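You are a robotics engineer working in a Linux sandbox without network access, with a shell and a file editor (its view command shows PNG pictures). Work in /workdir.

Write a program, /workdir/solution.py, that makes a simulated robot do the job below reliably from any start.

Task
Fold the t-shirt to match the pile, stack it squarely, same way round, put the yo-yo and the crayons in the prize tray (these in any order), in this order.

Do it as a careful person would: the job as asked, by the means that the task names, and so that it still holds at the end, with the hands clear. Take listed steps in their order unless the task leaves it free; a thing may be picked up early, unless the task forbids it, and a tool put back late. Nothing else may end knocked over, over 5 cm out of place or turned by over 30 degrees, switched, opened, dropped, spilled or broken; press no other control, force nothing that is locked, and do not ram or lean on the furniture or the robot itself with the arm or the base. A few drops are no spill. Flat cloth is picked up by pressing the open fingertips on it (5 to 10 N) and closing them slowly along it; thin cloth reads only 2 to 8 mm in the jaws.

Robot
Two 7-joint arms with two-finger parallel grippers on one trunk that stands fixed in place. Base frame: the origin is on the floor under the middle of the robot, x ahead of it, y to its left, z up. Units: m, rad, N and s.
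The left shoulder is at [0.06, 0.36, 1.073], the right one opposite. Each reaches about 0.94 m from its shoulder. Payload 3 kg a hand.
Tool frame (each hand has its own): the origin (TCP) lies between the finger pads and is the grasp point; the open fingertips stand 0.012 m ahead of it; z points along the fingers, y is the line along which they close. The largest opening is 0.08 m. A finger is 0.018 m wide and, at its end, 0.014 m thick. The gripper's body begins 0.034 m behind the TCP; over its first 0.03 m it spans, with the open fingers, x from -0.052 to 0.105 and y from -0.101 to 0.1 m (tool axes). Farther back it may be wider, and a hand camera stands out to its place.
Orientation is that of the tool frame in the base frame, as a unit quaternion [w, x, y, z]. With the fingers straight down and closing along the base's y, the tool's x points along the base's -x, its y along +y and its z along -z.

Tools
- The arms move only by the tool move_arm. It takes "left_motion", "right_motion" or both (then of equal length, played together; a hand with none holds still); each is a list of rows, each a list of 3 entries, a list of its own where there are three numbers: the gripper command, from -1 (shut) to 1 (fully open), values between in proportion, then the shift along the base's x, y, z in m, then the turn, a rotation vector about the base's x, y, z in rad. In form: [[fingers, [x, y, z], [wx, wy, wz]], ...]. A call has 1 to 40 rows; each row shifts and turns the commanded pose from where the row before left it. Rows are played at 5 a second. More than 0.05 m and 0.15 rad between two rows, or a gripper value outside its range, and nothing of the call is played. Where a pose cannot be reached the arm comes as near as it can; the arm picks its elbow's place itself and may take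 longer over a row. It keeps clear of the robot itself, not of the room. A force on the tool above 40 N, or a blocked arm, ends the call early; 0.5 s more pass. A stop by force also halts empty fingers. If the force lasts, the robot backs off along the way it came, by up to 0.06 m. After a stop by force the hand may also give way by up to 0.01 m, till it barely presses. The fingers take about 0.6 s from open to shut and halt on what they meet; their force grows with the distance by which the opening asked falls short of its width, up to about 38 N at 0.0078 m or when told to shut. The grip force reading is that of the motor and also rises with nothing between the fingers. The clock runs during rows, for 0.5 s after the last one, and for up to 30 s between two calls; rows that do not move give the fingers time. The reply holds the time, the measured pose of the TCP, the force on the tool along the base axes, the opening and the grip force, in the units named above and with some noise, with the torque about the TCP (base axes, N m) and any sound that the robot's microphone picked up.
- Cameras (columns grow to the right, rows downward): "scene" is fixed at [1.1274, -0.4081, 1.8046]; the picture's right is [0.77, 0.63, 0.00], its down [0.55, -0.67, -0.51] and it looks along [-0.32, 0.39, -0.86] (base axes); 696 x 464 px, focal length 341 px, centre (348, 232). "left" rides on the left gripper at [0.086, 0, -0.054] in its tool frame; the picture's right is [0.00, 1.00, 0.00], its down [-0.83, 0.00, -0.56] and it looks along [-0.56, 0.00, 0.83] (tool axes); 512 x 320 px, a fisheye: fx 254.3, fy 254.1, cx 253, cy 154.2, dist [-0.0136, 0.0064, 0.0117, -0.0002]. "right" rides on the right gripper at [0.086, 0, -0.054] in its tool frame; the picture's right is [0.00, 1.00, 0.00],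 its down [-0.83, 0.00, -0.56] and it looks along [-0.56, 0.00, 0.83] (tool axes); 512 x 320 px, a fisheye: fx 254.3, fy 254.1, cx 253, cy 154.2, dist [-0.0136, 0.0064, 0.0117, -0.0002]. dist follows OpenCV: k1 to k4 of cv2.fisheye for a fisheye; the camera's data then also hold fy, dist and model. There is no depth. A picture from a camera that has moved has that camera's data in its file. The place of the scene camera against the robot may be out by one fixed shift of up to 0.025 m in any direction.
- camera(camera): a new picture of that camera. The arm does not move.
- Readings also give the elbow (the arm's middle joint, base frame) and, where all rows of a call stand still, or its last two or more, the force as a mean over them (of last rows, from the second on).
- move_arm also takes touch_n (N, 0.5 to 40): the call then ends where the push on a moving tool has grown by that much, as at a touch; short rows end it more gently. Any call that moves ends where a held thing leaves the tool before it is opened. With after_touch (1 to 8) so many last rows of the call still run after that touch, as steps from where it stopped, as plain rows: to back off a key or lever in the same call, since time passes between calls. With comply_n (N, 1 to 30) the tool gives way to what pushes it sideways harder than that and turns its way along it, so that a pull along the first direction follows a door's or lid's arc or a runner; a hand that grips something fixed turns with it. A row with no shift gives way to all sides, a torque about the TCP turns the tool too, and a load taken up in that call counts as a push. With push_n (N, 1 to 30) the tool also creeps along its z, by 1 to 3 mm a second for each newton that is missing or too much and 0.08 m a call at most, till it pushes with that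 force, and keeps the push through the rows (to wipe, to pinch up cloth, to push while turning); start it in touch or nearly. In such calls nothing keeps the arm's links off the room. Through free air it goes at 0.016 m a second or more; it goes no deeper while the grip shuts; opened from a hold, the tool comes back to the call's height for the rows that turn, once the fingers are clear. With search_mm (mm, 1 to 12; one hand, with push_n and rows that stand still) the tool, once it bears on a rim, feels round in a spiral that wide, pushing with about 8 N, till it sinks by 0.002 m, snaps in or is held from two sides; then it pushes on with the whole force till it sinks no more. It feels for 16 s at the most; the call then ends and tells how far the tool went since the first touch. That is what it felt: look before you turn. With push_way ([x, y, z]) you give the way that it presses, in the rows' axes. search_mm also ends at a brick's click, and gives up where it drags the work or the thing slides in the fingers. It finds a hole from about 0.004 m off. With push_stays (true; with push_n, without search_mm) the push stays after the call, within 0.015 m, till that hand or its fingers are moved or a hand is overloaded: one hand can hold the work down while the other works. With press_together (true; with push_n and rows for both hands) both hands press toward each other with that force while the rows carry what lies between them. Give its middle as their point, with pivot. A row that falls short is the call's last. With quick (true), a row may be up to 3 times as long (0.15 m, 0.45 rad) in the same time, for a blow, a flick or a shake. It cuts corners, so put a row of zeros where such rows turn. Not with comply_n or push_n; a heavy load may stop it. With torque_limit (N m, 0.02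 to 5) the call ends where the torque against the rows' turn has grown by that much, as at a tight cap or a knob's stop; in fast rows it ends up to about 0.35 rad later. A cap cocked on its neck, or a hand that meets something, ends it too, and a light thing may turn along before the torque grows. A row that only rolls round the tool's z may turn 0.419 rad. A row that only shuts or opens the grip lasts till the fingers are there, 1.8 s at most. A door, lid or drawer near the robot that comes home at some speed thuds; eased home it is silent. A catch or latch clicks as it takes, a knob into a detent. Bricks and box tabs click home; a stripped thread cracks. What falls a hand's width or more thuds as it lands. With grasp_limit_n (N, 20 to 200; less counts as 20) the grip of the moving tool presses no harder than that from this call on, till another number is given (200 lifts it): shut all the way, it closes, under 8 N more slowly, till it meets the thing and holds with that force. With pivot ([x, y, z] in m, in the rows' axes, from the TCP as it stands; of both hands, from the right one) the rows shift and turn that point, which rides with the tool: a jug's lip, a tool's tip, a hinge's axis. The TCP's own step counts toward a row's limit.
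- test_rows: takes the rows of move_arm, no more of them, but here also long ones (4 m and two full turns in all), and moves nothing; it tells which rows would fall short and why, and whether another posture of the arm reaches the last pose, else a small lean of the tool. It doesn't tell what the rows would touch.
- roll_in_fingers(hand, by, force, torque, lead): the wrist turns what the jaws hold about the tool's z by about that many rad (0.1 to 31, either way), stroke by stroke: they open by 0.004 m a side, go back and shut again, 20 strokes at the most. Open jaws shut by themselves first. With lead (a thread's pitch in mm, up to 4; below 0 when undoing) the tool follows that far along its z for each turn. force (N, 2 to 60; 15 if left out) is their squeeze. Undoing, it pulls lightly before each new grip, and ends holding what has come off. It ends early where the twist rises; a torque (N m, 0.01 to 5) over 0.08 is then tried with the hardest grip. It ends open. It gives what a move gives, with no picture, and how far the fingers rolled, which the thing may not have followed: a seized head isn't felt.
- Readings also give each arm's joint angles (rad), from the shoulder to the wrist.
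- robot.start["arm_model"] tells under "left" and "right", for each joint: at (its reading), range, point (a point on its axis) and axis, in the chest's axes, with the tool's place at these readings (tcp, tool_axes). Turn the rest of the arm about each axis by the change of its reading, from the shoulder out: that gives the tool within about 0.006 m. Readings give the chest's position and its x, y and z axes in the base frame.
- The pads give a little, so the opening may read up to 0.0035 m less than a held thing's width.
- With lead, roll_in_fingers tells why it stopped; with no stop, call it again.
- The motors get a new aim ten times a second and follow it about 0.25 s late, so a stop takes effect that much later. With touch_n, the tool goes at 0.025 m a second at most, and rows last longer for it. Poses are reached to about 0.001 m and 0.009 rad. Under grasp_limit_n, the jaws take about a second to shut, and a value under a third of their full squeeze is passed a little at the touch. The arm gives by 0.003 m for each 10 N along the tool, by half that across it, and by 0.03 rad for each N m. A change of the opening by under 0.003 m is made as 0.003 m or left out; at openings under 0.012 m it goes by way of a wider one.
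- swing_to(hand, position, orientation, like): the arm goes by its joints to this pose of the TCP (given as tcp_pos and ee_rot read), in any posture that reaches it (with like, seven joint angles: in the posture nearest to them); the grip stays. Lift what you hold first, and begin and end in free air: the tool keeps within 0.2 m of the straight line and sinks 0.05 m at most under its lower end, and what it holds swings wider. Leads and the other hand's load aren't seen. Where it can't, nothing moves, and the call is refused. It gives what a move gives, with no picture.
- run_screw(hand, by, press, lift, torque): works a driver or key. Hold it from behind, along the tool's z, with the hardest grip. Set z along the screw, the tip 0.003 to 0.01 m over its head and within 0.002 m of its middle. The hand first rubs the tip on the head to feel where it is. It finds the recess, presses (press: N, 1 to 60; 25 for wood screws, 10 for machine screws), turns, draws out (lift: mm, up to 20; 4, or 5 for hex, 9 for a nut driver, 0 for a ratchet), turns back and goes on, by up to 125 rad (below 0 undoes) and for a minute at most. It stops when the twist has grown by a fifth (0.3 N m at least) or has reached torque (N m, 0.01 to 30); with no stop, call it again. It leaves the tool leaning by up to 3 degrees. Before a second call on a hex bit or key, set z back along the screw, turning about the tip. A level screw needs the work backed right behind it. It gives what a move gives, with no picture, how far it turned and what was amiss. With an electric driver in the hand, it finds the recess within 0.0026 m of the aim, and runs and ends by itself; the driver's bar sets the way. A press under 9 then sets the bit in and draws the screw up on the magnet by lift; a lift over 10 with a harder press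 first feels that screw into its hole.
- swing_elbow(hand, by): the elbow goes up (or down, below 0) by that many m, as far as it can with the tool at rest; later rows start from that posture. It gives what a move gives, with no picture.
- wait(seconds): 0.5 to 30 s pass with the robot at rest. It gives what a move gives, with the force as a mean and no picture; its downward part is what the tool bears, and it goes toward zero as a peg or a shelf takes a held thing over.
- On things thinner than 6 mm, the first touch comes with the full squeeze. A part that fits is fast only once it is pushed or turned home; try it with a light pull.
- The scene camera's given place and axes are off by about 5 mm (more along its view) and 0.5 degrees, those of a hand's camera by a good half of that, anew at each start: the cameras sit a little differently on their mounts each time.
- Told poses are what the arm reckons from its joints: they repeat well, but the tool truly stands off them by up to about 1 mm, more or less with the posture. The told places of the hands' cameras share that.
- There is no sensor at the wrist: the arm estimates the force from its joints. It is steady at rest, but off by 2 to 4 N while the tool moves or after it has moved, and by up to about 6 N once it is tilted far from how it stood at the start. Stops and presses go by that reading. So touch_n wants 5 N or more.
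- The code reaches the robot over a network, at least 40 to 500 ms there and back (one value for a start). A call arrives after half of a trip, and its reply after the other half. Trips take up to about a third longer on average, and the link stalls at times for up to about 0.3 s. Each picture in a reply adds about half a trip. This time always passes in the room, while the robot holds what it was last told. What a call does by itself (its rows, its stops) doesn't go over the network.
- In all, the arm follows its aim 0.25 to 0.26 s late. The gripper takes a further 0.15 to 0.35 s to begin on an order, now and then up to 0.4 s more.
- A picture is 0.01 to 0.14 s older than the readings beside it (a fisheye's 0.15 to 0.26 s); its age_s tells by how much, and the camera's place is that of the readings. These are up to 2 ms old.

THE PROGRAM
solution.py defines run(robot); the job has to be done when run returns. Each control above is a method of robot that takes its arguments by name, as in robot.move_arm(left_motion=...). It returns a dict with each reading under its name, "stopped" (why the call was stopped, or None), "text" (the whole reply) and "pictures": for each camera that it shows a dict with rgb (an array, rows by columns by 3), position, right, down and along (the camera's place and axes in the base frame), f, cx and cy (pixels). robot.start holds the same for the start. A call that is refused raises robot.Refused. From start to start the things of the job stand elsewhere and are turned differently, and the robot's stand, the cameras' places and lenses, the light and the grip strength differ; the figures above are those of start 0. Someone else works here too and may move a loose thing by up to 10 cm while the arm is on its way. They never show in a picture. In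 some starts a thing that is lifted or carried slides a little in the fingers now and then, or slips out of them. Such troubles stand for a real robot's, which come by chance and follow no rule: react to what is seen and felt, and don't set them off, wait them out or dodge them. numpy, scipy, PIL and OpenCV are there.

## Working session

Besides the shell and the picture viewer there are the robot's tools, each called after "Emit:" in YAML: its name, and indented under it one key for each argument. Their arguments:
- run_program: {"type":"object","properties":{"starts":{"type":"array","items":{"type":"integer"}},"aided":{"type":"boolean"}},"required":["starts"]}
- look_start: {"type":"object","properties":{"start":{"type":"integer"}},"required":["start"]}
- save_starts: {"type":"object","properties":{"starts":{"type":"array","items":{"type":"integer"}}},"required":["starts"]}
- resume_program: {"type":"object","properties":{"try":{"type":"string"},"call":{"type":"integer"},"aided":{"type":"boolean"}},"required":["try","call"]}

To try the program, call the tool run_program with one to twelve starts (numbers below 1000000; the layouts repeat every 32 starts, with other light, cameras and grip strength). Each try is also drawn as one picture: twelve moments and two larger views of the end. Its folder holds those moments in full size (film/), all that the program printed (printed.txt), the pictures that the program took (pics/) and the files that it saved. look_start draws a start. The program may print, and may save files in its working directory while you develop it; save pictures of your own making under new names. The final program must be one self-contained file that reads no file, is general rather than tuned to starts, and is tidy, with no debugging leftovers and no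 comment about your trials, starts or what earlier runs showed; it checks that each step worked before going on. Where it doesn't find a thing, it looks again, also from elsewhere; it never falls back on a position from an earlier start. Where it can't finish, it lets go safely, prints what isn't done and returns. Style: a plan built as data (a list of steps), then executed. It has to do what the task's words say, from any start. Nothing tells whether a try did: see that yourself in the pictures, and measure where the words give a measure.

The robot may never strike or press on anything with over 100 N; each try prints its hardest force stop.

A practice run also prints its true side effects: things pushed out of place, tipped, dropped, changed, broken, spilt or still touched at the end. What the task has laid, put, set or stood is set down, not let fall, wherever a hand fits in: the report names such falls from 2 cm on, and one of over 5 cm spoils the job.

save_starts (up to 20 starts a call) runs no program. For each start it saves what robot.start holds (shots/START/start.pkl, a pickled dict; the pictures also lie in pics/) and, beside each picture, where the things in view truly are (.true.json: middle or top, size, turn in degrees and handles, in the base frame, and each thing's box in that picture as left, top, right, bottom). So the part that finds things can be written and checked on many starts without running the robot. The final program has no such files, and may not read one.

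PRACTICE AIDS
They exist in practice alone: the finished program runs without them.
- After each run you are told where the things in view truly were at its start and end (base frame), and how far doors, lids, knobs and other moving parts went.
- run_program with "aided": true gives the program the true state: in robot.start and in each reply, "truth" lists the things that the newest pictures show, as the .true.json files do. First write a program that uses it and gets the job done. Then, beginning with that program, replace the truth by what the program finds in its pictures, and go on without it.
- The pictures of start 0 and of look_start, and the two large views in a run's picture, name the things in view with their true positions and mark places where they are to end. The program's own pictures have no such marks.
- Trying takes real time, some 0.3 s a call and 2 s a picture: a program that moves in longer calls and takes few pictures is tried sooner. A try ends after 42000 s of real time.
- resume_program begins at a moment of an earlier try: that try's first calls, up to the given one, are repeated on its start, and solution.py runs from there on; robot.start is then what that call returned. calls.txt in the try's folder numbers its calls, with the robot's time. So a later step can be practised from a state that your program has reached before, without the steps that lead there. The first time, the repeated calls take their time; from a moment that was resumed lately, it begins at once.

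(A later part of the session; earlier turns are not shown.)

View /workdir/tmp/m.png

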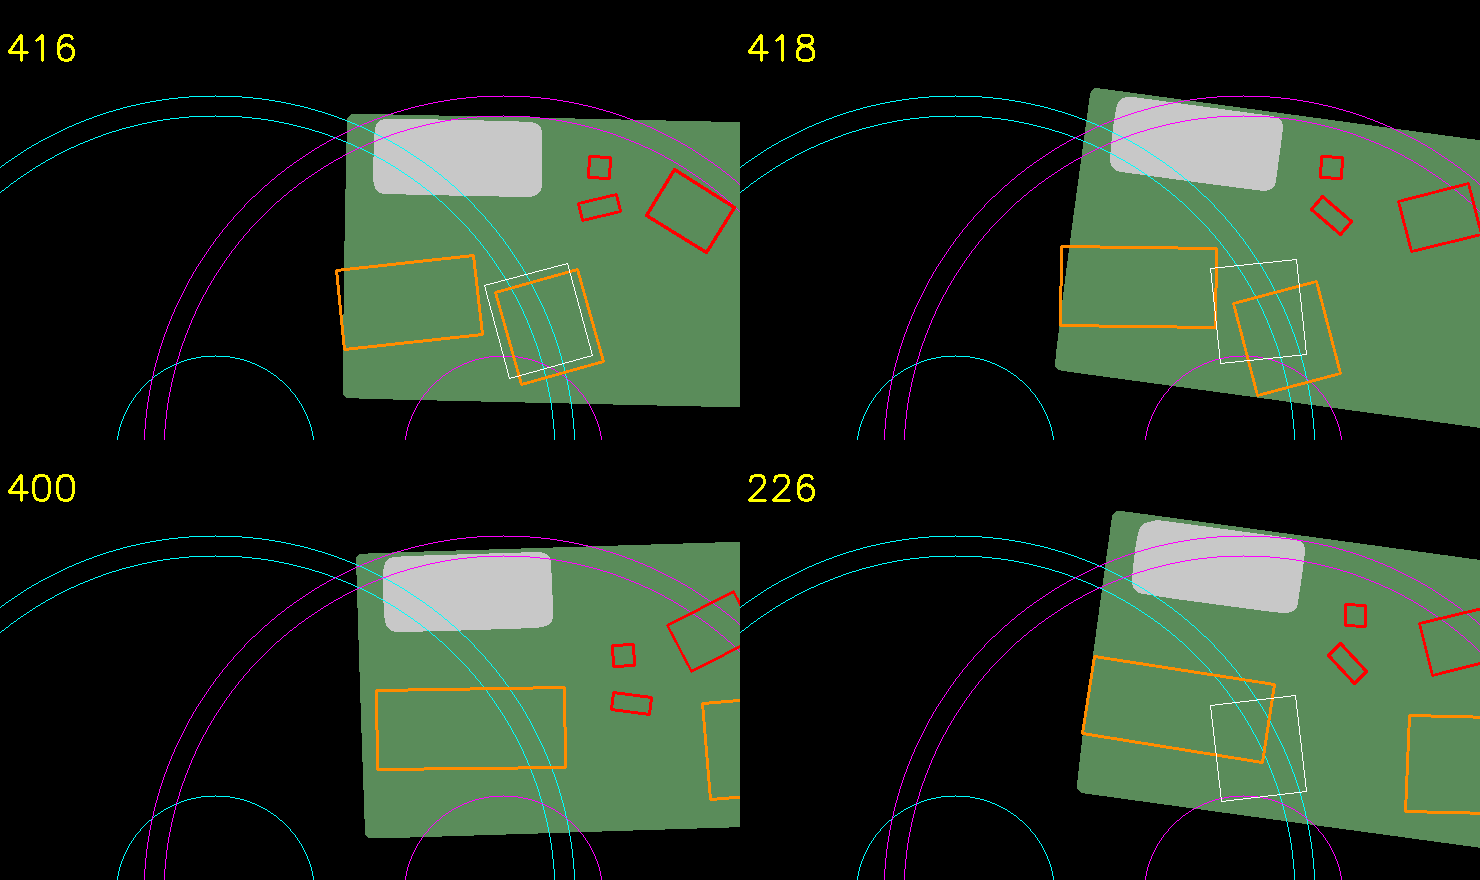

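```bash
cd /workdir; grep -v '#dbg$' src/f_fold.py
```

```text
# ---------------------------------------------------------------- spreading and folding the shirt

INSET, STRIP_LENGTH, WORST_MISFIT = 0.018, 0.475, 0.8
# Folding a side under, per waypoint: how far inward and how high the hands go, and their share of the way to the fold.
SLEEVE_TUCK = np.array([[0, 0, 0], [0.015, 0.06, 0.3], [0.08, 0.145, 0.7], [0.19, 0.178, 1],
                        [0.125, 0.138, 1], [0.095, 0.072, 1], [-0.016, 0.022, 1]])
SIDE_TUCK = np.array([[0, 0, 0], [0.015, 0.06, 0.4], [0.06, 0.11, 0.8], [0.13, 0.115, 1], [-0.016, 0.022, 1]])
# The room that the shirt takes when it is laid out by its diagonal, which runs along y.
SPREAD_OUT = np.array([[-0.02, 0.28], [-0.02, -0.28], [0.35, -0.1], [0.33, 0.03], [0.2, 0.22]])


def shoulder_point(y):
    """The pattern's place just inside the shoulder seam at that distance from the middle line."""
    return np.array([np.interp(abs(y), *np.array([NECK_SIDE, SHOULDER_END]).T[::-1]) - INSET, y])


class Folder(Worker):
    def table_axis(self):
        return self.table.extent.angle + np.pi / 2

    def plan_drawing_out(self, shirt, corner):
        spare = {hand: reach_to_spare(hand, corner.grip) for hand in SIDE}
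        hand = 'right' if spare['right'] > min(0.02, spare['left']) else 'left'
        hanging = DIAGONAL - 0.01
        cloth = covering(np.array([[0.03, 0], [-0.3, 0.1], [-hanging, 0.08], [-hanging, -0.08], [-0.3, -0.1]]))
        holds = [(hand, [0, 0], LEANING_REACH), (hand, [-hanging - 0.035, 0], UPRIGHT_REACH)]
        holds += [('right', [0, 0], LEANING_REACH)]
        holds += [('left', [0.08 - hanging, aside], UPRIGHT_REACH) for aside in (0.08, -0.08)]
        to_the_right = angles_about(self.table_axis() + np.pi, 0.6)
        _, goal, heading = self.table.best_site(cloth, holds, to_the_right, shirt.middle)
        twist = wrap(heading - bearing(corner.pointing)) + np.pi / 2
        route, = lay_routes([corner.grip], [goal], [descent(hanging, hanging)], way(heading), wrap(twist))
        return self.plan_paths([{hand: Grip(turned(corner.pointing, np.pi / 2), route[:-1])}]), goal, way(heading)

    def draw_out(self, shirt):
        """Lifts the heap by a corner and lays it out long. The hand keeps hold; returns it and the way it went."""
        def promise(corner):
            """The shirt's own corners stick out far and are about square; those on the near side are seen best."""
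            spare = min(0, max(reach_to_spare(hand, corner.grip) for hand in SIDE), self.table.room(corner.grip) + 0.02)
            offset = corner.place - shirt.middle
            known = self.first_corner is not None and length(corner.place - self.first_corner) < 0.06
            return length(offset) - 0.1 * offset[0] - 0.15 * abs(corner.sharpness - 0.7) + 10 * spare + 0.1 * known
        for corner in sorted(shirt.corners, key=promise, reverse=True):
            with suppress(OutOfReach):
                paths, goal, direction = self.plan_drawing_out(shirt, corner)
                self.pinch(paths, 0.045)
                self.lift_and_lay(paths)
                self.first_corner, self.table.things['shirt'].centre = goal, goal - direction * DIAGONAL / 2
                return *paths, direction
        raise Trouble('no corner of the shirt is within reach')

    def plan_spread(self, places, closings, near, sleeve_hand, trail):
        """Plans to lay the shirt out between a sleeve's tip and the opposite corner of the hem.

        It trails away from the robot (1) or toward it (-1). The hand at the sleeve has to reach the trailing
        shoulder afterwards."""
        span, hanging = places['left'] - places['right'], 0.37
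        ends = {hand: np.array([0, side * (length(span) - 0.01) / 2]) for hand, side in SIDE.items()}
        cloth = covering(SPREAD_OUT * [trail, SIDE[sleeve_hand]])
        holds = [(hand, end + [trail * back, 0], reach) for hand, end in ends.items()
                 for back, reach in ((0, LEANING_REACH), (hanging + 0.035, RAISED_REACH))]
        holds.append((sleeve_hand, [trail * 0.27, 0], UPRIGHT_REACH))
        _, origin, angle = self.table.best_site(cloth, holds, angles_about(self.table_axis() - np.pi / 2, 0.6), near)
        routes = lay_routes([places[hand] for hand in SIDE], origin + turned(list(ends.values()), angle),
                            [descent(hanging, hanging)] * 2, -trail * way(angle))
        return {hand: Grip(closings[hand], route) for hand, route in zip(SIDE, routes)}

    def open_out(self, shirt):
        """Takes a corner and then the one that hangs lowest from it, and lays the shirt out between the two.

        The first corner belongs in the right hand. If that cannot reach it, the left one brings it over.
        Should the two not be the ends of a diagonal, the next try begins with the second."""
        hand, direction = self.draw_out(shirt)
        held = self.arms.pose(hand)[:2]
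        if hand == 'left':
            self.let_go([hand], 0.02 * direction)
            shirt = self.see_shirt()
            held = max(shirt.corners, key=lambda c: c.place @ direction).grip
        elif not (shirt := self.shirt_in(self.look(held - 0.42 * direction, 0.45, 'left'))):
            raise Trouble('the shirt is not in sight')
        corner = max(shirt.corners, key=lambda c: length(c.place - held) + 0.15 * c.sharpness)
        if length(corner.grip - held) < 0.75 * DIAGONAL:
            if hand == 'right':
                self.let_go([hand])
            self.first_corner = corner.place
            return
        closings = {'right': turned(direction, np.pi / 2), 'left': turned(corner.pointing, np.pi / 2)}
        self.lay(self.plan_spread({'right': held, 'left': corner.grip}, closings, shirt.middle, 'right', -1))
        self.first_corner = self.arms.pose('left')[:2]

    def lay_site(self, hands, points, near, ignore=()):
        """Where to lay the shirt that the hands hold by two points of one side, the first at the shoulder.

        They have to reach its other side as well, and both have to reach its waist."""
        side, half = np.sign(points[0][1]), self.half_width
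        cloth = covering(PATTERN[::9])
        held_edge = np.interp(cloth[:, 0], (HEM[0], 0), (HEM[1] + 0.01, half + 0.025))
        cloth[:, 1] = side * np.minimum(side * cloth[:, 1], held_edge)
        holds = []
        for hand, point, waist_reach in zip(hands, points, (NEAR_HAND_REACH, FAR_HAND_REACH)):
            holds += [(hand, point, UPRIGHT_REACH), (hand, [point[0], -side * half], LEANING_REACH),
                      (hand, [point[0], -side * (SLEEVE[1] + 0.035)], RAISED_REACH),
                      (hand, [WAIST, SIDE[hand] * 0.08], waist_reach)]
        angles = angles_about(self.table_axis() + np.pi * (hands[0] == 'right'), 0.9)

        def in_the_way(necks, angle):
            """The cost of dragging the folded strip along, or else of moving the pile's berth aside."""
            berth = turned(along_edges(self.berth.corners(), 0.04) - necks[:, None], -angle)
            x, y = berth[..., 0] - WAIST, berth[..., 1]
            along = STRIP_LENGTH / 2 + 0.04 - x * np.sign(x.mean(1))[:, None]
            aside = half + 0.04 - y * np.sign(y.mean(1))[:, None]
            along, aside = (np.max(need * (other > 0.02), 1, initial=0)
                            for need, other in ((along, aside), (aside, along)))
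            return np.minimum(0.5 * along + 10 * np.maximum(along - 0.17, 0), 0.5 * aside + 60 * aside ** 2)

        def drawback(necks, angle):
            overhang = np.maximum(0.02 - sample(self.table.from_edge, necks[:, None] + turned(cloth, angle)).min(1), 0)
            return 5 * overhang + (in_the_way(necks, angle) if self.berth else 0)
        return self.table.best_site(cloth, holds, angles, near, ignore, drawback)

    def lay(self, grips):
        """Lays the shirt out with both hands. Waypoints in the air that lie too far off are drawn in."""
        for row in range(1, len(LIFT) + len(LAY) - 2):
            for hand in 2 * list(SIDE):
                outward = grips[hand].route[row, :2] - SHOULDER[hand][:2]
                for grip in grips.values():
                    grip.route[row, :2] -= unit(outward) * max(0, length(outward) - RAISED_REACH[1])
        paths = self.plan_paths([grips])
        middle_line = np.mean([grip.route[len(LIFT):, :2] for grip in grips.values()], 0)
        self.pinch(paths)
        self.lift_and_lay(paths, taut=True)
        self.let_go(paths, 0.02 * unit(middle_line[-1] - middle_line[0]))
        self.table.things['shirt'].centre = middle_line.mean(0)

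    def plan_flat(self, shirt, side, least_flatness=0.5):
        """Plans to take a shoulder and the hem's corner below it and lay the shirt flat, face up."""
        points = np.array([shoulder_point(side * (self.half_width + 0.01)), (HEM + [0.015, -0.015]) * [1, side]])
        cloth = GRID[shirt.blob]
        away = length(cloth - shirt.place((HEM + [-0.03, 0.03]) * [1, side]))
        if away.min() > 0.14 or shirt.flatness(points[0], 0.045) < least_flatness:
            return None
        places = np.array([shirt.inside(shirt.spot(points[0])), cloth[away < away.min() + 0.032].mean(0)])
        doubt = away.min() - 0.1 * shirt.flatness(SLEEVE * [1, side], 0.1)
        if not shirt.face_up:
            points, side = points * [1, -1], -side
        points[1] = points[0] + unit(points[1] - points[0]) * length(places[1] - places[0])
        above_middle = np.abs(points[:, 1]) - PINCH_GAP / 2
        descents = [descent(above + SLEEVE[1], above + edge[1]) for above, edge in zip(above_middle, (SLEEVE, HEM))]
        plans = []
        for hands in (('left', 'right'), ('right', 'left')):
            awkward = sum(10 * max(0, -reach_to_spare(hand, place)) for hand, place in zip(hands, places))
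            awkward += 10 * max(0, SIDE[hands[0]] * (places[1] - places[0])[1] - 0.05)
            if awkward < 0.5:
                misfit, neck, angle = self.lay_site(hands, points, shirt.middle)
                direction = turned([0, side], angle)
                goals = neck + turned(points, angle) - direction * PINCH_GAP / 2
                routes = lay_routes(places, goals, descents, direction)
                grips = {hand: Grip(way(shirt.angle + np.pi / 2), route) for hand, route in zip(hands, routes)}
                plans.append((misfit + awkward + doubt, grips))
        return min(plans, key=lambda plan: plan[0], default=None)

    def plan_unfolding(self, shirt, side):
        """Plans to lift a folded strip by one side, so that the other falls open. That should be the faulty one."""
        x, y = turned(shirt.outline - shirt.neck, -shirt.angle).T
        fault = np.abs(side * y[(np.abs(x - WAIST + 0.01) < 0.19) & (side * y > 0)] - self.half_width).max(initial=0)
        plan = self.plan_flat(shirt, side, least_flatness=0)
        return plan and (plan[0] + np.interp(fault, (0.012, 0.03), (0, 0.3)), plan[1])

    def plan_diagonal(self, shirt, side):
        """Plans to take a sleeve's tip and the opposite corner of the hem, and to lay the shirt with its chest up."""
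        corners = [shirt.corner_at(SLEEVE * [1, side], 0.07), shirt.corner_at(HEM * [1, -side], 0.06)]
        if not all(corners):
            return None
        sleeve_hand = 'left' if corners[0].place[1] > corners[1].place[1] else 'right'
        corners = dict(zip((sleeve_hand, OTHER[sleeve_hand]), corners))
        spare = min(reach_to_spare(hand, corner.grip) for hand, corner in corners.items())
        left, right = corners['left'].place, corners['right'].place
        neck_beyond = (shirt.neck - left) @ turned(right - left, np.pi / 2) > 0
        trail = 1 if neck_beyond == shirt.face_up else -1
        places = {hand: corner.grip for hand, corner in corners.items()}
        closings = {hand: turned(corner.pointing, np.pi / 2) for hand, corner in corners.items()}
        return -spare, self.plan_spread(places, closings, shirt.middle, sleeve_hand, trail)

    def fold_line(self, side):
        """The two ends of a side's fold in the pattern."""
        return np.array([shoulder_point(side * self.half_width), [HEM[0] + INSET, side * self.half_width]])

    def lies_flat(self, shirt):
        ends = np.array([self.fold_line(side) for side in (1, -1)])
        spare = max(min(reach_to_spare(hand, shirt.place(ends[:, 0])).min(),
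                        reach_to_spare(OTHER[hand], shirt.place(ends[:, 1])).min())
                    for hand in SIDE)
        return (shirt.recognised and shirt.print_shows() and spare > 0 and shirt.flatness(HEM * [1, 0], 0.11) > 0.75
                and shirt.flatness(np.zeros(2), 0.1) > 0.7)

    def lay_by(self, planner, shirt):
        """Lays the shirt out anew, from the side that suits best. Returns whether there was one."""
        plans = [plan for side in (1, -1) if (plan := planner(shirt, side)) and plan[0] < WORST_MISFIT]
        for _, grips in sorted(plans, key=lambda plan: plan[0]):
            with suppress(OutOfReach):
                self.lay(grips)
                return True
        return False

    def lay_flat(self):
        half_done, self.shirt, turn_over = self.shirt, None, False
        if half_done:
            self.lay_by(self.plan_unfolding, half_done)
        for _ in range(4):
            shirt = self.see_shirt()
            if self.lies_flat(shirt):
                self.shirt = shirt
                return
            turn_over = shirt.recognised and not (shirt.face_up or turn_over)
            planners = (self.plan_diagonal, self.plan_flat) if turn_over else (self.plan_flat, self.plan_diagonal)
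            if not (shirt.recognised and any(self.lay_by(planner, shirt) for planner in planners)):
                self.open_out(shirt)
        raise Trouble('the shirt does not lie flat')

    def plan_fold(self, shirt, side, narrower, deeper_at_hem=0.0):
        """The shoulders widen when they are stacked, and a sleeve draws more cloth under with it.

        A short flap at the hem would slip out again."""
        outline, outward = shirt.align(self.heading), turned([0, side], self.heading)
        widths = self.half_width - narrower - np.array([0.008, 0.004])
        hem = outline[outline[:, 0] < outline[:, 0].min() + 0.05]
        sleeve_out = (side * outline[:, 1]).max() > HEM[1] + 0.035
        deeper_at_hem += 0.6 * np.clip(HEM[1] - (side * hem[:, 1]).max(), 0, 0.03 if sleeve_out else 0.01)
        line = np.array([shoulder_point(side * (widths[0] + 0.008 * sleeve_out)),
                         [HEM[0], side * (widths[1] - deeper_at_hem)]])
        line[0, 0] = turned(shirt.spot(line[0]) - shirt.neck, -shirt.angle)[0]
        line[1, 0] = hem[length(hem - line[1] + [0.02, 0]).argmin(), 0] + INSET
        places = [shirt.inside(place) for place in shirt.place(line)]
        line[:, 1] = side * (widths - 0.0135)
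        back, up, share = (SLEEVE_TUCK if sleeve_out else SIDE_TUCK).T
        grips = []
        for place, goal, end in zip(places, shirt.place(line), (1, -1)):
            taut = 0.01 * end * np.minimum(up / 0.07, 1) * share
            track = place + np.outer(share, goal - place) - np.outer(back, outward) + np.outer(taut, way(shirt.angle))
            grips.append(Grip(outward, np.c_[track, np.maximum(up, PINCH_HEIGHT), 0 * up]))
        return self.plan_paths([dict(zip(SIDE, grips)), dict(zip(SIDE, grips[::-1]))])

    def fold_under(self, shirt, side, narrower=0.0):
        """Lifts one side by its fold line till the flap hangs, and lays it back so that this trails underneath.

        Jaws that have to close askew crease the cloth toward the hem's corner, so they take hold further in."""
        paths = self.plan_fold(shirt, side, narrower)
        if any(side * wrap(path[0, 3] - self.heading, np.pi) < -0.3 for path in paths.values()):
            paths = self.plan_fold(shirt, side, narrower, deeper_at_hem=0.014)
        self.pinch(paths)
        top = paths['left'][:, 2].argmax() + 1
        for part in (slice(1, top), slice(top, None)):
            self.arms.move({hand: path[part] for hand, path in paths.items()}, speed=0.16, ease=3)
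            self.check_held(paths)
        self.let_go(paths, turned([0, 0.02 * side], self.heading))

    def see_strip(self):
        """Looks at the shirt with its sides folded in. Returns its outline in the axes of its box."""
        shirt = self.shirt = self.see_shirt(height=0.45)
        box = Box.around(shirt.outline).facing(self.heading)
        x, y = box.local(shirt.outline).T
        sides = [(np.abs(x + 0.01) < 0.3 * box.size[0]) & (y * side > 0) for side in (1, -1)]
        slant = np.mean([np.polyfit(x[edge], y[edge], 1)[0] for edge in sides])
        self.strip = Box.around(shirt.outline, box.angle + slant)
        shirt.align(self.strip.angle)
        return self.strip.local(shirt.outline)

    def fold_sides(self):
        """Folds under the side whose sleeve lies spread out, then the other one unless it lies folded already."""
        shirt, self.shirt = self.shirt, None
        first = max((1, -1), key=lambda side: shirt.flatness(SLEEVE * [1, side], 0.1))
        self.heading = shirt.angle
        self.fold_under(shirt, first)
        shirt = self.see_shirt(0.55)
        box, (x, y) = Box.around(shirt.outline).facing(self.heading), shirt.align(self.heading).T
        if box.size[1] < 2 * self.half_width + 0.02:
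            return
        if not shirt.print_shows() or abs(wrap(box.angle - self.heading)) > 0.2 or box.size[0] < STRIP_LENGTH - 0.04:
            raise Trouble('the shirt has lost its shape')
        excess = np.max(first * y[np.abs(x - WAIST) < 0.02], initial=0) - self.half_width
        self.fold_under(shirt, -first, np.clip(excess / 2, -0.008, 0.008))

    def check_strip(self):
        """A strip that is uneven, but still lies straight and face up, is kept in mind to be laid out again."""
        x, y = self.see_strip().T
        edges = np.abs(y[np.abs(x + 0.02) < 0.18])
        if not self.shirt.face_up or self.strip.size[0] < STRIP_LENGTH - 0.06 or self.strip.size[1] > 2 * HEM[1]:
            self.shirt = None
            raise Trouble('the shirt has lost its shape')
        if (abs(self.strip.local(self.shirt.neck)[1]) > 0.018 or self.strip.size[0] < STRIP_LENGTH - 0.017
                or np.abs(edges - self.half_width).max() > 0.024 or self.strip.size[1] > 2 * self.half_width + 0.037):
            raise Trouble('the sides are not folded evenly')
```

```bash
cd /workdir; grep -v '#dbg$' src/g_stack.py
```

```text
# ---------------------------------------------------------------- the pile

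# The waist is pinched well inside its edges and through every layer, or the hanging flaps would swing open.
WAIST_INSET, WAIST_GAP, ALL_LAYERS = 0.038, 0.06, 0.0051
HALF_HANGING = NECK_SIDE[0] - WAIST - WAIST_GAP / 2 + 0.01
FOLD_HOLD = np.array([-0.09, 0.06])
# While the halves hang, the fingers point toward each other (a share per waypoint), so that the sides do not flare.
ROLL = np.array([0, 1, 1, 1, 1, 1, 1, 0.8, 0.3, 0, 0])
GYRATION = 0.088
FOLDED_THICKNESS = 0.035
# The pile looks so much smaller than it is, since its edges are rounded, and its sides run together at this angle.
ROUNDING, PILE_TAPER = np.array([0.013, 0.007]), 0.045
BARE_TILTS, COVERED_TILTS = (0, -0.15, -0.3), (0.5, 0.4)


def steered(pile, goal):
    """How near to the goal one push takes the pile when the fingers slip along its side, as tilted ones do."""
    shift, turn = goal.centre - pile.centre, wrap(goal.angle - pile.angle)
    skew = wrap(bearing(shift) - turn / 2 - pile.angle, np.pi / 2)
    heading = way(bearing(shift) - skew * 0.04 / (shift @ shift + 0.04))
    return Box(pile.centre + shift @ heading * heading, pile.size, goal.angle)


def print_width(letters):
    """Of a print that is given in the pile's axes. A pleat makes it narrower."""
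    return np.ptp(np.percentile(letters[:, 1], (1, 99))) if len(letters) else 0.0


class Stacker(Folder):
    def cloth_on_pile(self, height):
        """The outline and the print of what lies at that height where the pile is."""
        last = self.table.things['pile']
        centre, clear_of_strip = last.centre, self.strip.outside(GRID) > 0 if self.strip else True
        for distance, margin in ((0.42, 0.075), (0.47, 0.045), (0.55, 0.18)):
            picture = self.look(centre, distance)
            view = picture.from_above(self.table.z + height)
            nearby = last.outside(GRID) < (margin if self.home else 0.18)
            for blob in things_in(view, 'cloth', nearby & clear_of_strip)[:1]:
                centre = GRID[blob].mean(0)
                size_fits = not self.home or 0.75 < blob.sum() * CELL ** 2 / last.size.prod() < 1.3
                if size_fits and wholly_seen(hull(blob), view):
                    return outline_of(blob), lettering(blob, view)
        raise Trouble('the pile is not as it should be')

    def see_pile(self):
        """Looks at the pile from above. The angle of its box is the way from the print to the collar."""
        outline, letters = self.cloth_on_pile(0.75 * self.table.pile_height)
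        pile, last = Box.around(outline), self.table.things['pile']
        if self.home and np.abs(pile.facing(last.angle).size - self.home.size).max() > 0.025:
            raise Trouble('the pile has lost its shape')
        if self.home:
            pile = pile.facing(last.angle)
        elif len(letters) * CELL ** 2 > 0.4 * PRINT_AREA:
            pile = pile.facing(pile.angle + np.pi / 2 * pile.local(letters).std(0).argmin())
            pile = pile.facing(pile.angle + np.pi * (pile.local(letters)[:, 0].mean() > 0))
            self.smooth_print = print_width(pile.local(letters))
        else:
            raise Trouble('the print on the pile does not show')
        self.table.things['pile'] = pile
        return self.table.things['pile']

    def measure_pile(self):
        table = self.table
        near_corner = max(table.things['pile'].corners(0.05),
                          key=lambda corner: max(reach_to_spare(hand, corner) for hand in SIDE))
        table.pile_height = self.feel_height(near_corner, table.z + 0.06) - table.z
        self.home = self.see_pile()
        self.half_width = self.home.size[1] / 2 - 0.0055
        self.berth = next(self.berths(), None)

    def berths(self, strip=None):
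        """Where one push could take the pile for both hands to lay the shirt on it, the best first."""
        pile, found, ignore = self.table.things['pile'], [], ['pile'] if strip else ['pile', *TOYS]
        shifts = 0.02 * np.array(list(product(range(-25, 26), repeat=2)))
        skews, centres = wrap(bearing(shifts) - pile.angle, np.pi / 2), pile.centre + shifts
        for turn in angles_about(0, 0.75):
            outline = centres[:, None] + turned(along_edges(pile.corners(), 0.05) - pile.centre, turn)
            room = self.table.room(outline, ignore)
            fits = (np.minimum(room, strip.outside(outline) - 0.005) if strip else room).min(1) > 0.01
            askew = np.abs(skews - turn / 2) * shifts.any(1)
            fits &= (askew < min(0.3, 0.45 - abs(turn) / 2)) & (abs(turn) <= 3 * length(shifts))
            fits |= ~shifts.any(1) & (turn == 0)
            costs = length(shifts) + 0.1 * abs(turn) + 0.2 * askew + 0.1 * shifts.any(1)
            for hand, side in SIDE.items():
                laid, raised = (centres + turned(FOLD_HOLD * [1, side] + [back, 0], pile.angle + turn)
                                for back in (0, HALF_HANGING + 0.035))
                spare = np.minimum(reach_to_spare(hand, laid, STACKING_REACH),
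                                   reach_to_spare(hand, raised, RAISED_REACH))
                costs += 4 * np.maximum(0.04 - spare, 0)
                costs += sum(2 * np.maximum(-reach_to_spare(arm, laid, (0.28, 1)), 0) for arm in SIDE)
                fits &= spare > 0
            found += [(costs[i], Box(centres[i], pile.size, pile.angle + turn)) for i in np.flatnonzero(fits)]
        for cost, berth in sorted(found, key=lambda item: item[0])[:150]:
            berth = pile if np.array_equal(berth.centre, pile.centre) else berth
            berth.cost = cost
            pushes = (pile, berth, BARE_TILTS), (berth, steered(berth, self.home), COVERED_TILTS)
            if berth is pile or all(self.plan_push(*push, ignore, slack=0.005) for push in pushes):
                yield berth

    def plan_push(self, pile, goal, tilts, ignore=('pile',), slack=0.018):
        """A hand and its poses for pushing the pile by its lowest shirt.

        A tilt keeps the hand off what lies on top; the pile is then brought sideways by a swerve."""
        shift, turn = goal.centre - pile.centre, wrap(goal.angle - pile.angle)
        face = pile.facing(bearing(shift) - turn / 2)
        skew = wrap(bearing(shift) - turn / 2 - face.angle)
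        swerve, slant = skew * (tilts == COVERED_TILTS), PILE_TAPER * np.sin(face.angle - pile.angle)
        balanced = -face.size[0] / 2 * np.tan(skew - swerve) - GYRATION ** 2 * turn / max(length(shift), 0.01)

        def pose(aside, yaw, tilt, share, off=0.0, up=0.0):
            bend = swerve * share * (1 - share)
            angle = face.angle + share * turn + 6 * bend
            centre = pile.centre + share * shift + bend * (2 * share - 1) * turned(shift, np.pi / 2)
            place = centre + turned([-face.size[0] / 2 - 0.009 - off * (1 + tilt / 2), aside], angle)
            return np.r_[place, self.table.z + 0.002 + fingertip_drop(tilt) + up, yaw + angle - face.angle,
                         tilt * way(angle - slant)]
        stations = [(0, 0.025, 0.08), (0, 0.025), *zip(np.linspace(0, 1, 7)), (1, 0.025), (1, 0.025, 0.08)]
        hands = [(hand, yaw) for hand in sorted(SIDE, key=lambda hand: -SIDE[hand] * pile.centre[1])
                 for yaw in yaws_for(hand, pile.centre + shift / 2, way(face.angle - slant + np.pi / 2))]
        asides = np.clip(balanced + np.array([0, 0.025, -0.025]), -0.045, 0.045)
        for aside, camera_high, tilt, (hand, yaw) in product(asides, (True, False), tilts, hands):
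            if camera_high != ((np.cos(yaw - face.angle) < 0) == (tilt > 0)):
                continue
            path = np.array([pose(aside, yaw, tilt, *station) for station in stations])
            path[[0, -1]] = [shifted(hand, raised, 0) for raised in path[[0, -1]]]
            if not (overstretch(hand, path[:, :3], path[:, 4:]).max() > slack
                    or np.abs(path[:, 3] - middle_yaw(hand, path)).max() > YAW_PLAY
                    or any(self.table.clash(station, WIDE_OPEN, ignore) for station in path)):
                return hand, path
        return None

    def push_pile(self, goal, tilts):
        pile = self.table.things['pile']
        hand, path = self.plan_push(pile, goal, tilts) or (None, None)
        if not hand or self.arms.shortfall({hand: path}) > 0.004:
            raise OutOfReach('the pile is out of reach')
        self.arms.gap[hand] = WIDE_OPEN
        self.arms.travel({**ASIDE, hand: path[0]}, self.table.z + 0.16)
        stuck = self.arms.move({hand: path[1:-2]}, speed=0.025, touch_n=18)
        start, end = path[2], self.arms.pose(hand)
        turn = end[3] - start[3]
        self.table.things['pile'] = Box(end[:2] + turned(pile.centre - start[:2], turn), pile.size, pile.angle + turn)
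        self.arms.move({hand: end + path[-2:] - path[-3]}, speed=0.1)
        if stuck:
            raise Trouble('the pile does not slide')

    def plan_stacking(self, pile, shift=np.zeros(2), most_cost=2.5):
        """Plans to pinch both sides of the strip halfway between collar and hem, and to lay it on the pile."""
        x, y = self.strip.local(self.shirt.outline).T
        hem, collar = np.median(x[(x < 0) & (np.abs(y) < 0.07)]), x.max()
        over_the_edge = max(0, STRIP_LENGTH - (collar - hem)) * -np.sign(self.strip.local(pile.centre)[0])
        waist = (hem + collar + over_the_edge) / 2 + 0.003
        edges = [np.median(y[(np.abs(x - waist) < 0.02) & (y * side > 0)]) - side * WAIST_INSET
                 for side in SIDE.values()]
        hold = np.array([FOLD_HOLD[0], np.ptp(edges) / 2 + 0.005])
        places, goals = self.strip.place([[waist, edge] for edge in edges]) + shift, pile.place([hold, hold * [1, -1]])
        routes = lay_routes(places, goals, [descent(HALF_HANGING, HALF_HANGING)] * 2, -way(pile.angle),
                            base=self.table.pile_height + 0.006, lift=STRAIGHT_LIFT)
        roll = ROLL * np.interp(np.ptp(y[x > collar - 0.1]) - pile.size[1], (-0.009, 0.015), (0.17, 0.26))
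        inward = unit((routes[1] - routes[0])[:, :2]) * roll[:, None]
        grips = {hand: Grip(way(self.strip.angle), route, SIDE[hand] * inward) for hand, route in zip(SIDE, routes)}
        return self.plan_paths([grips], most_cost)

    def choose_berth(self):
        """The best berth that the arms can serve, and how far the strip has to give way to it along its length."""
        strip, options = self.strip, []
        away = -np.sign(strip.local(self.table.things['pile'].centre)[0]) * way(strip.angle)
        for distance in np.arange(0, 0.18, 0.04):
            moved = Box(strip.centre + distance * away, strip.size, strip.angle)
            on_toys = sum(max(0, 0.03 - moved.outside(self.table.things[toy].centre)) for toy in TOYS)
            bother = distance and distance + 0.06 + 3 * on_toys
            options += [(berth.cost + bother, berth, distance * away)
                        for berth in islice(self.berths(moved), 0, 21, 10)]
        for most_cost, (_, berth, shift) in product((1.0, 1.6), sorted(options, key=lambda option: option[0])):
            with suppress(Trouble):
                self.plan_stacking(berth, shift, most_cost)
                return berth, shift
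        raise Trouble('there is no room for the pile where both hands reach')

    def drag_strip(self, shift):
        strip = self.strip
        end = strip.centre + unit(shift) * (strip.size[0] / 2 - 0.035)
        route = [np.r_[end + share * (shift + 0.01 * unit(shift)), up, 0]
                 for share, up in ((0, PINCH_HEIGHT), (0, 0.022), (1, 0.022))]
        paths = self.plan_paths([{hand: Grip(shift, np.array(route))} for hand in SIDE])
        self.pinch(paths)
        self.arms.move({hand: path[1:] for hand, path in paths.items()}, speed=0.06)
        self.let_go(paths, 0.01 * unit(shift))
        self.table.things['shirt'].centre = strip.centre + shift / 2
        self.see_strip()

    def fetch_pile(self):
        berth, shift = self.choose_berth()
        if shift.any():
            self.drag_strip(shift)
        if berth is not self.table.things['pile']:
            self.push_pile(berth, BARE_TILTS)
        self.see_pile()
        self.see_strip()
        self.stacking = self.plan_stacking(self.table.things['pile'])

    def stack(self):
        """Lifts the strip by its waist, so that it folds in half, and lays it on the pile."""
        pile, paths = self.table.things['pile'], self.stacking
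        self.shirt = self.strip = None
        self.pinch(paths, WAIST_GAP, ALL_LAYERS, -0.003)
        self.lift_and_lay(paths, speed=0.18)
        self.let_go(paths, -0.02 * way(pile.angle))
        self.on_pile = Box(np.zeros(2), pile.size, 0)

    def see_stacked(self):
        """The stacked shirt's outline, its print and the box round its body, in the pile's axes."""
        pile = self.table.things['pile']
        outline, letters = map(pile.local, self.cloth_on_pile(self.table.pile_height + FOLDED_THICKNESS / 2))
        x, y = (outline - outline.mean(0)).T
        sides = [(np.abs(x) < 0.07) & (y * side > 0) for side in (1, -1)]
        return outline, letters, Box.around(outline, np.mean([np.polyfit(x[edge], y[edge], 1)[0] for edge in sides]))

    def check_stack(self):
        pile, self.table.pile_topping = self.table.things['pile'], FOLDED_THICKNESS
        outline, letters, self.on_pile = self.see_stacked()
        x, y = self.on_pile.local(outline).T
        sticking_out = max(np.max(y * side) - np.median(side * y[(np.abs(x) < 0.08) & (y * side > 0)])
                           for side in (1, -1))
        off_edges = np.abs(np.abs([outline.min(0), outline.max(0)]) - pile.size / 2).max()
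        off_middle = abs(self.on_pile.local(letters.mean(0))[1]) if len(letters) else np.inf
        off_size = np.abs(self.on_pile.size - np.minimum(pile.size, self.home.size) - ROUNDING).max()
        pleated = print_width(letters) < 0.915 * self.smooth_print
        if pleated or sticking_out > 0.014 or off_edges > 0.024 or off_middle > 0.016 or off_size > 0.022:
            raise Trouble('the shirt does not lie neatly')

    def unstack(self):
        """Takes the shirt off the pile by its shoulders and lays it out on the table."""
        pile, points = self.table.things['pile'], np.array([shoulder_point(side * 0.085) for side in SIDE.values()])
        _, neck, angle = self.lay_site(('right', 'left'), self.fold_line(-1), pile.centre)
        hanging, self.table.pile_topping = points[0, 0] - HEM[0], 0
        shoulders = pile.place(self.on_pile.place(points + [self.on_pile.size[0] / 2 - 0.02, 0]))
        routes = lay_routes(shoulders, neck + turned(points, angle), [descent(hanging, hanging)] * 2, way(angle))
        for route in routes:
            route[0, 2] += self.table.pile_height + 0.006
        paths = self.plan_paths([{hand: Grip(way(pile.angle), route) for hand, route in zip(SIDE, routes)}])
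        self.pinch(paths)
        self.on_pile, self.heading, self.table.things['shirt'].centre = None, angle, neck + WAIST * way(angle)
        self.lift_and_lay(paths)
        self.let_go(paths, 0.02 * way(angle))
        self.see_strip()

    def find_pile_again(self):
        """Updates the pile's place: by the shirt on it, if that hides it."""
        if not self.on_pile:
            return self.see_pile()
        last, seen = self.table.things['pile'], self.see_stacked()[2]
        angle = last.angle + seen.angle - self.on_pile.angle
        self.table.things['pile'] = Box(last.place(seen.centre) - turned(self.on_pile.centre, angle), last.size, angle)
        return self.table.things['pile']

    def return_pile(self):
        for allowed in (0.015, 0.03, 0.04):
            if not self.home or length(self.table.things['pile'].centre - self.home.centre) < allowed:
                return
            with suppress(OutOfReach):
                self.push_pile(steered(self.table.things['pile'], self.home), COVERED_TILTS)
                self.find_pile_again()
        raise Trouble('the pile is not back in its place')
```

```bash
cd /workdir && wc -l solution.py src/* && cmp solution.py old/solution_final_040.py && echo same
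```

```text
  1831 solution.py
   111 src/a_head.py
   227 src/b_vision.py
   212 src/c_arms.py
   120 src/d_table.py
   250 src/e_work.py
   301 src/f_fold.py
   273 src/g_stack.py
   324 src/h_toys.py
    70 src/i_plan.py
  3719 total
same
```

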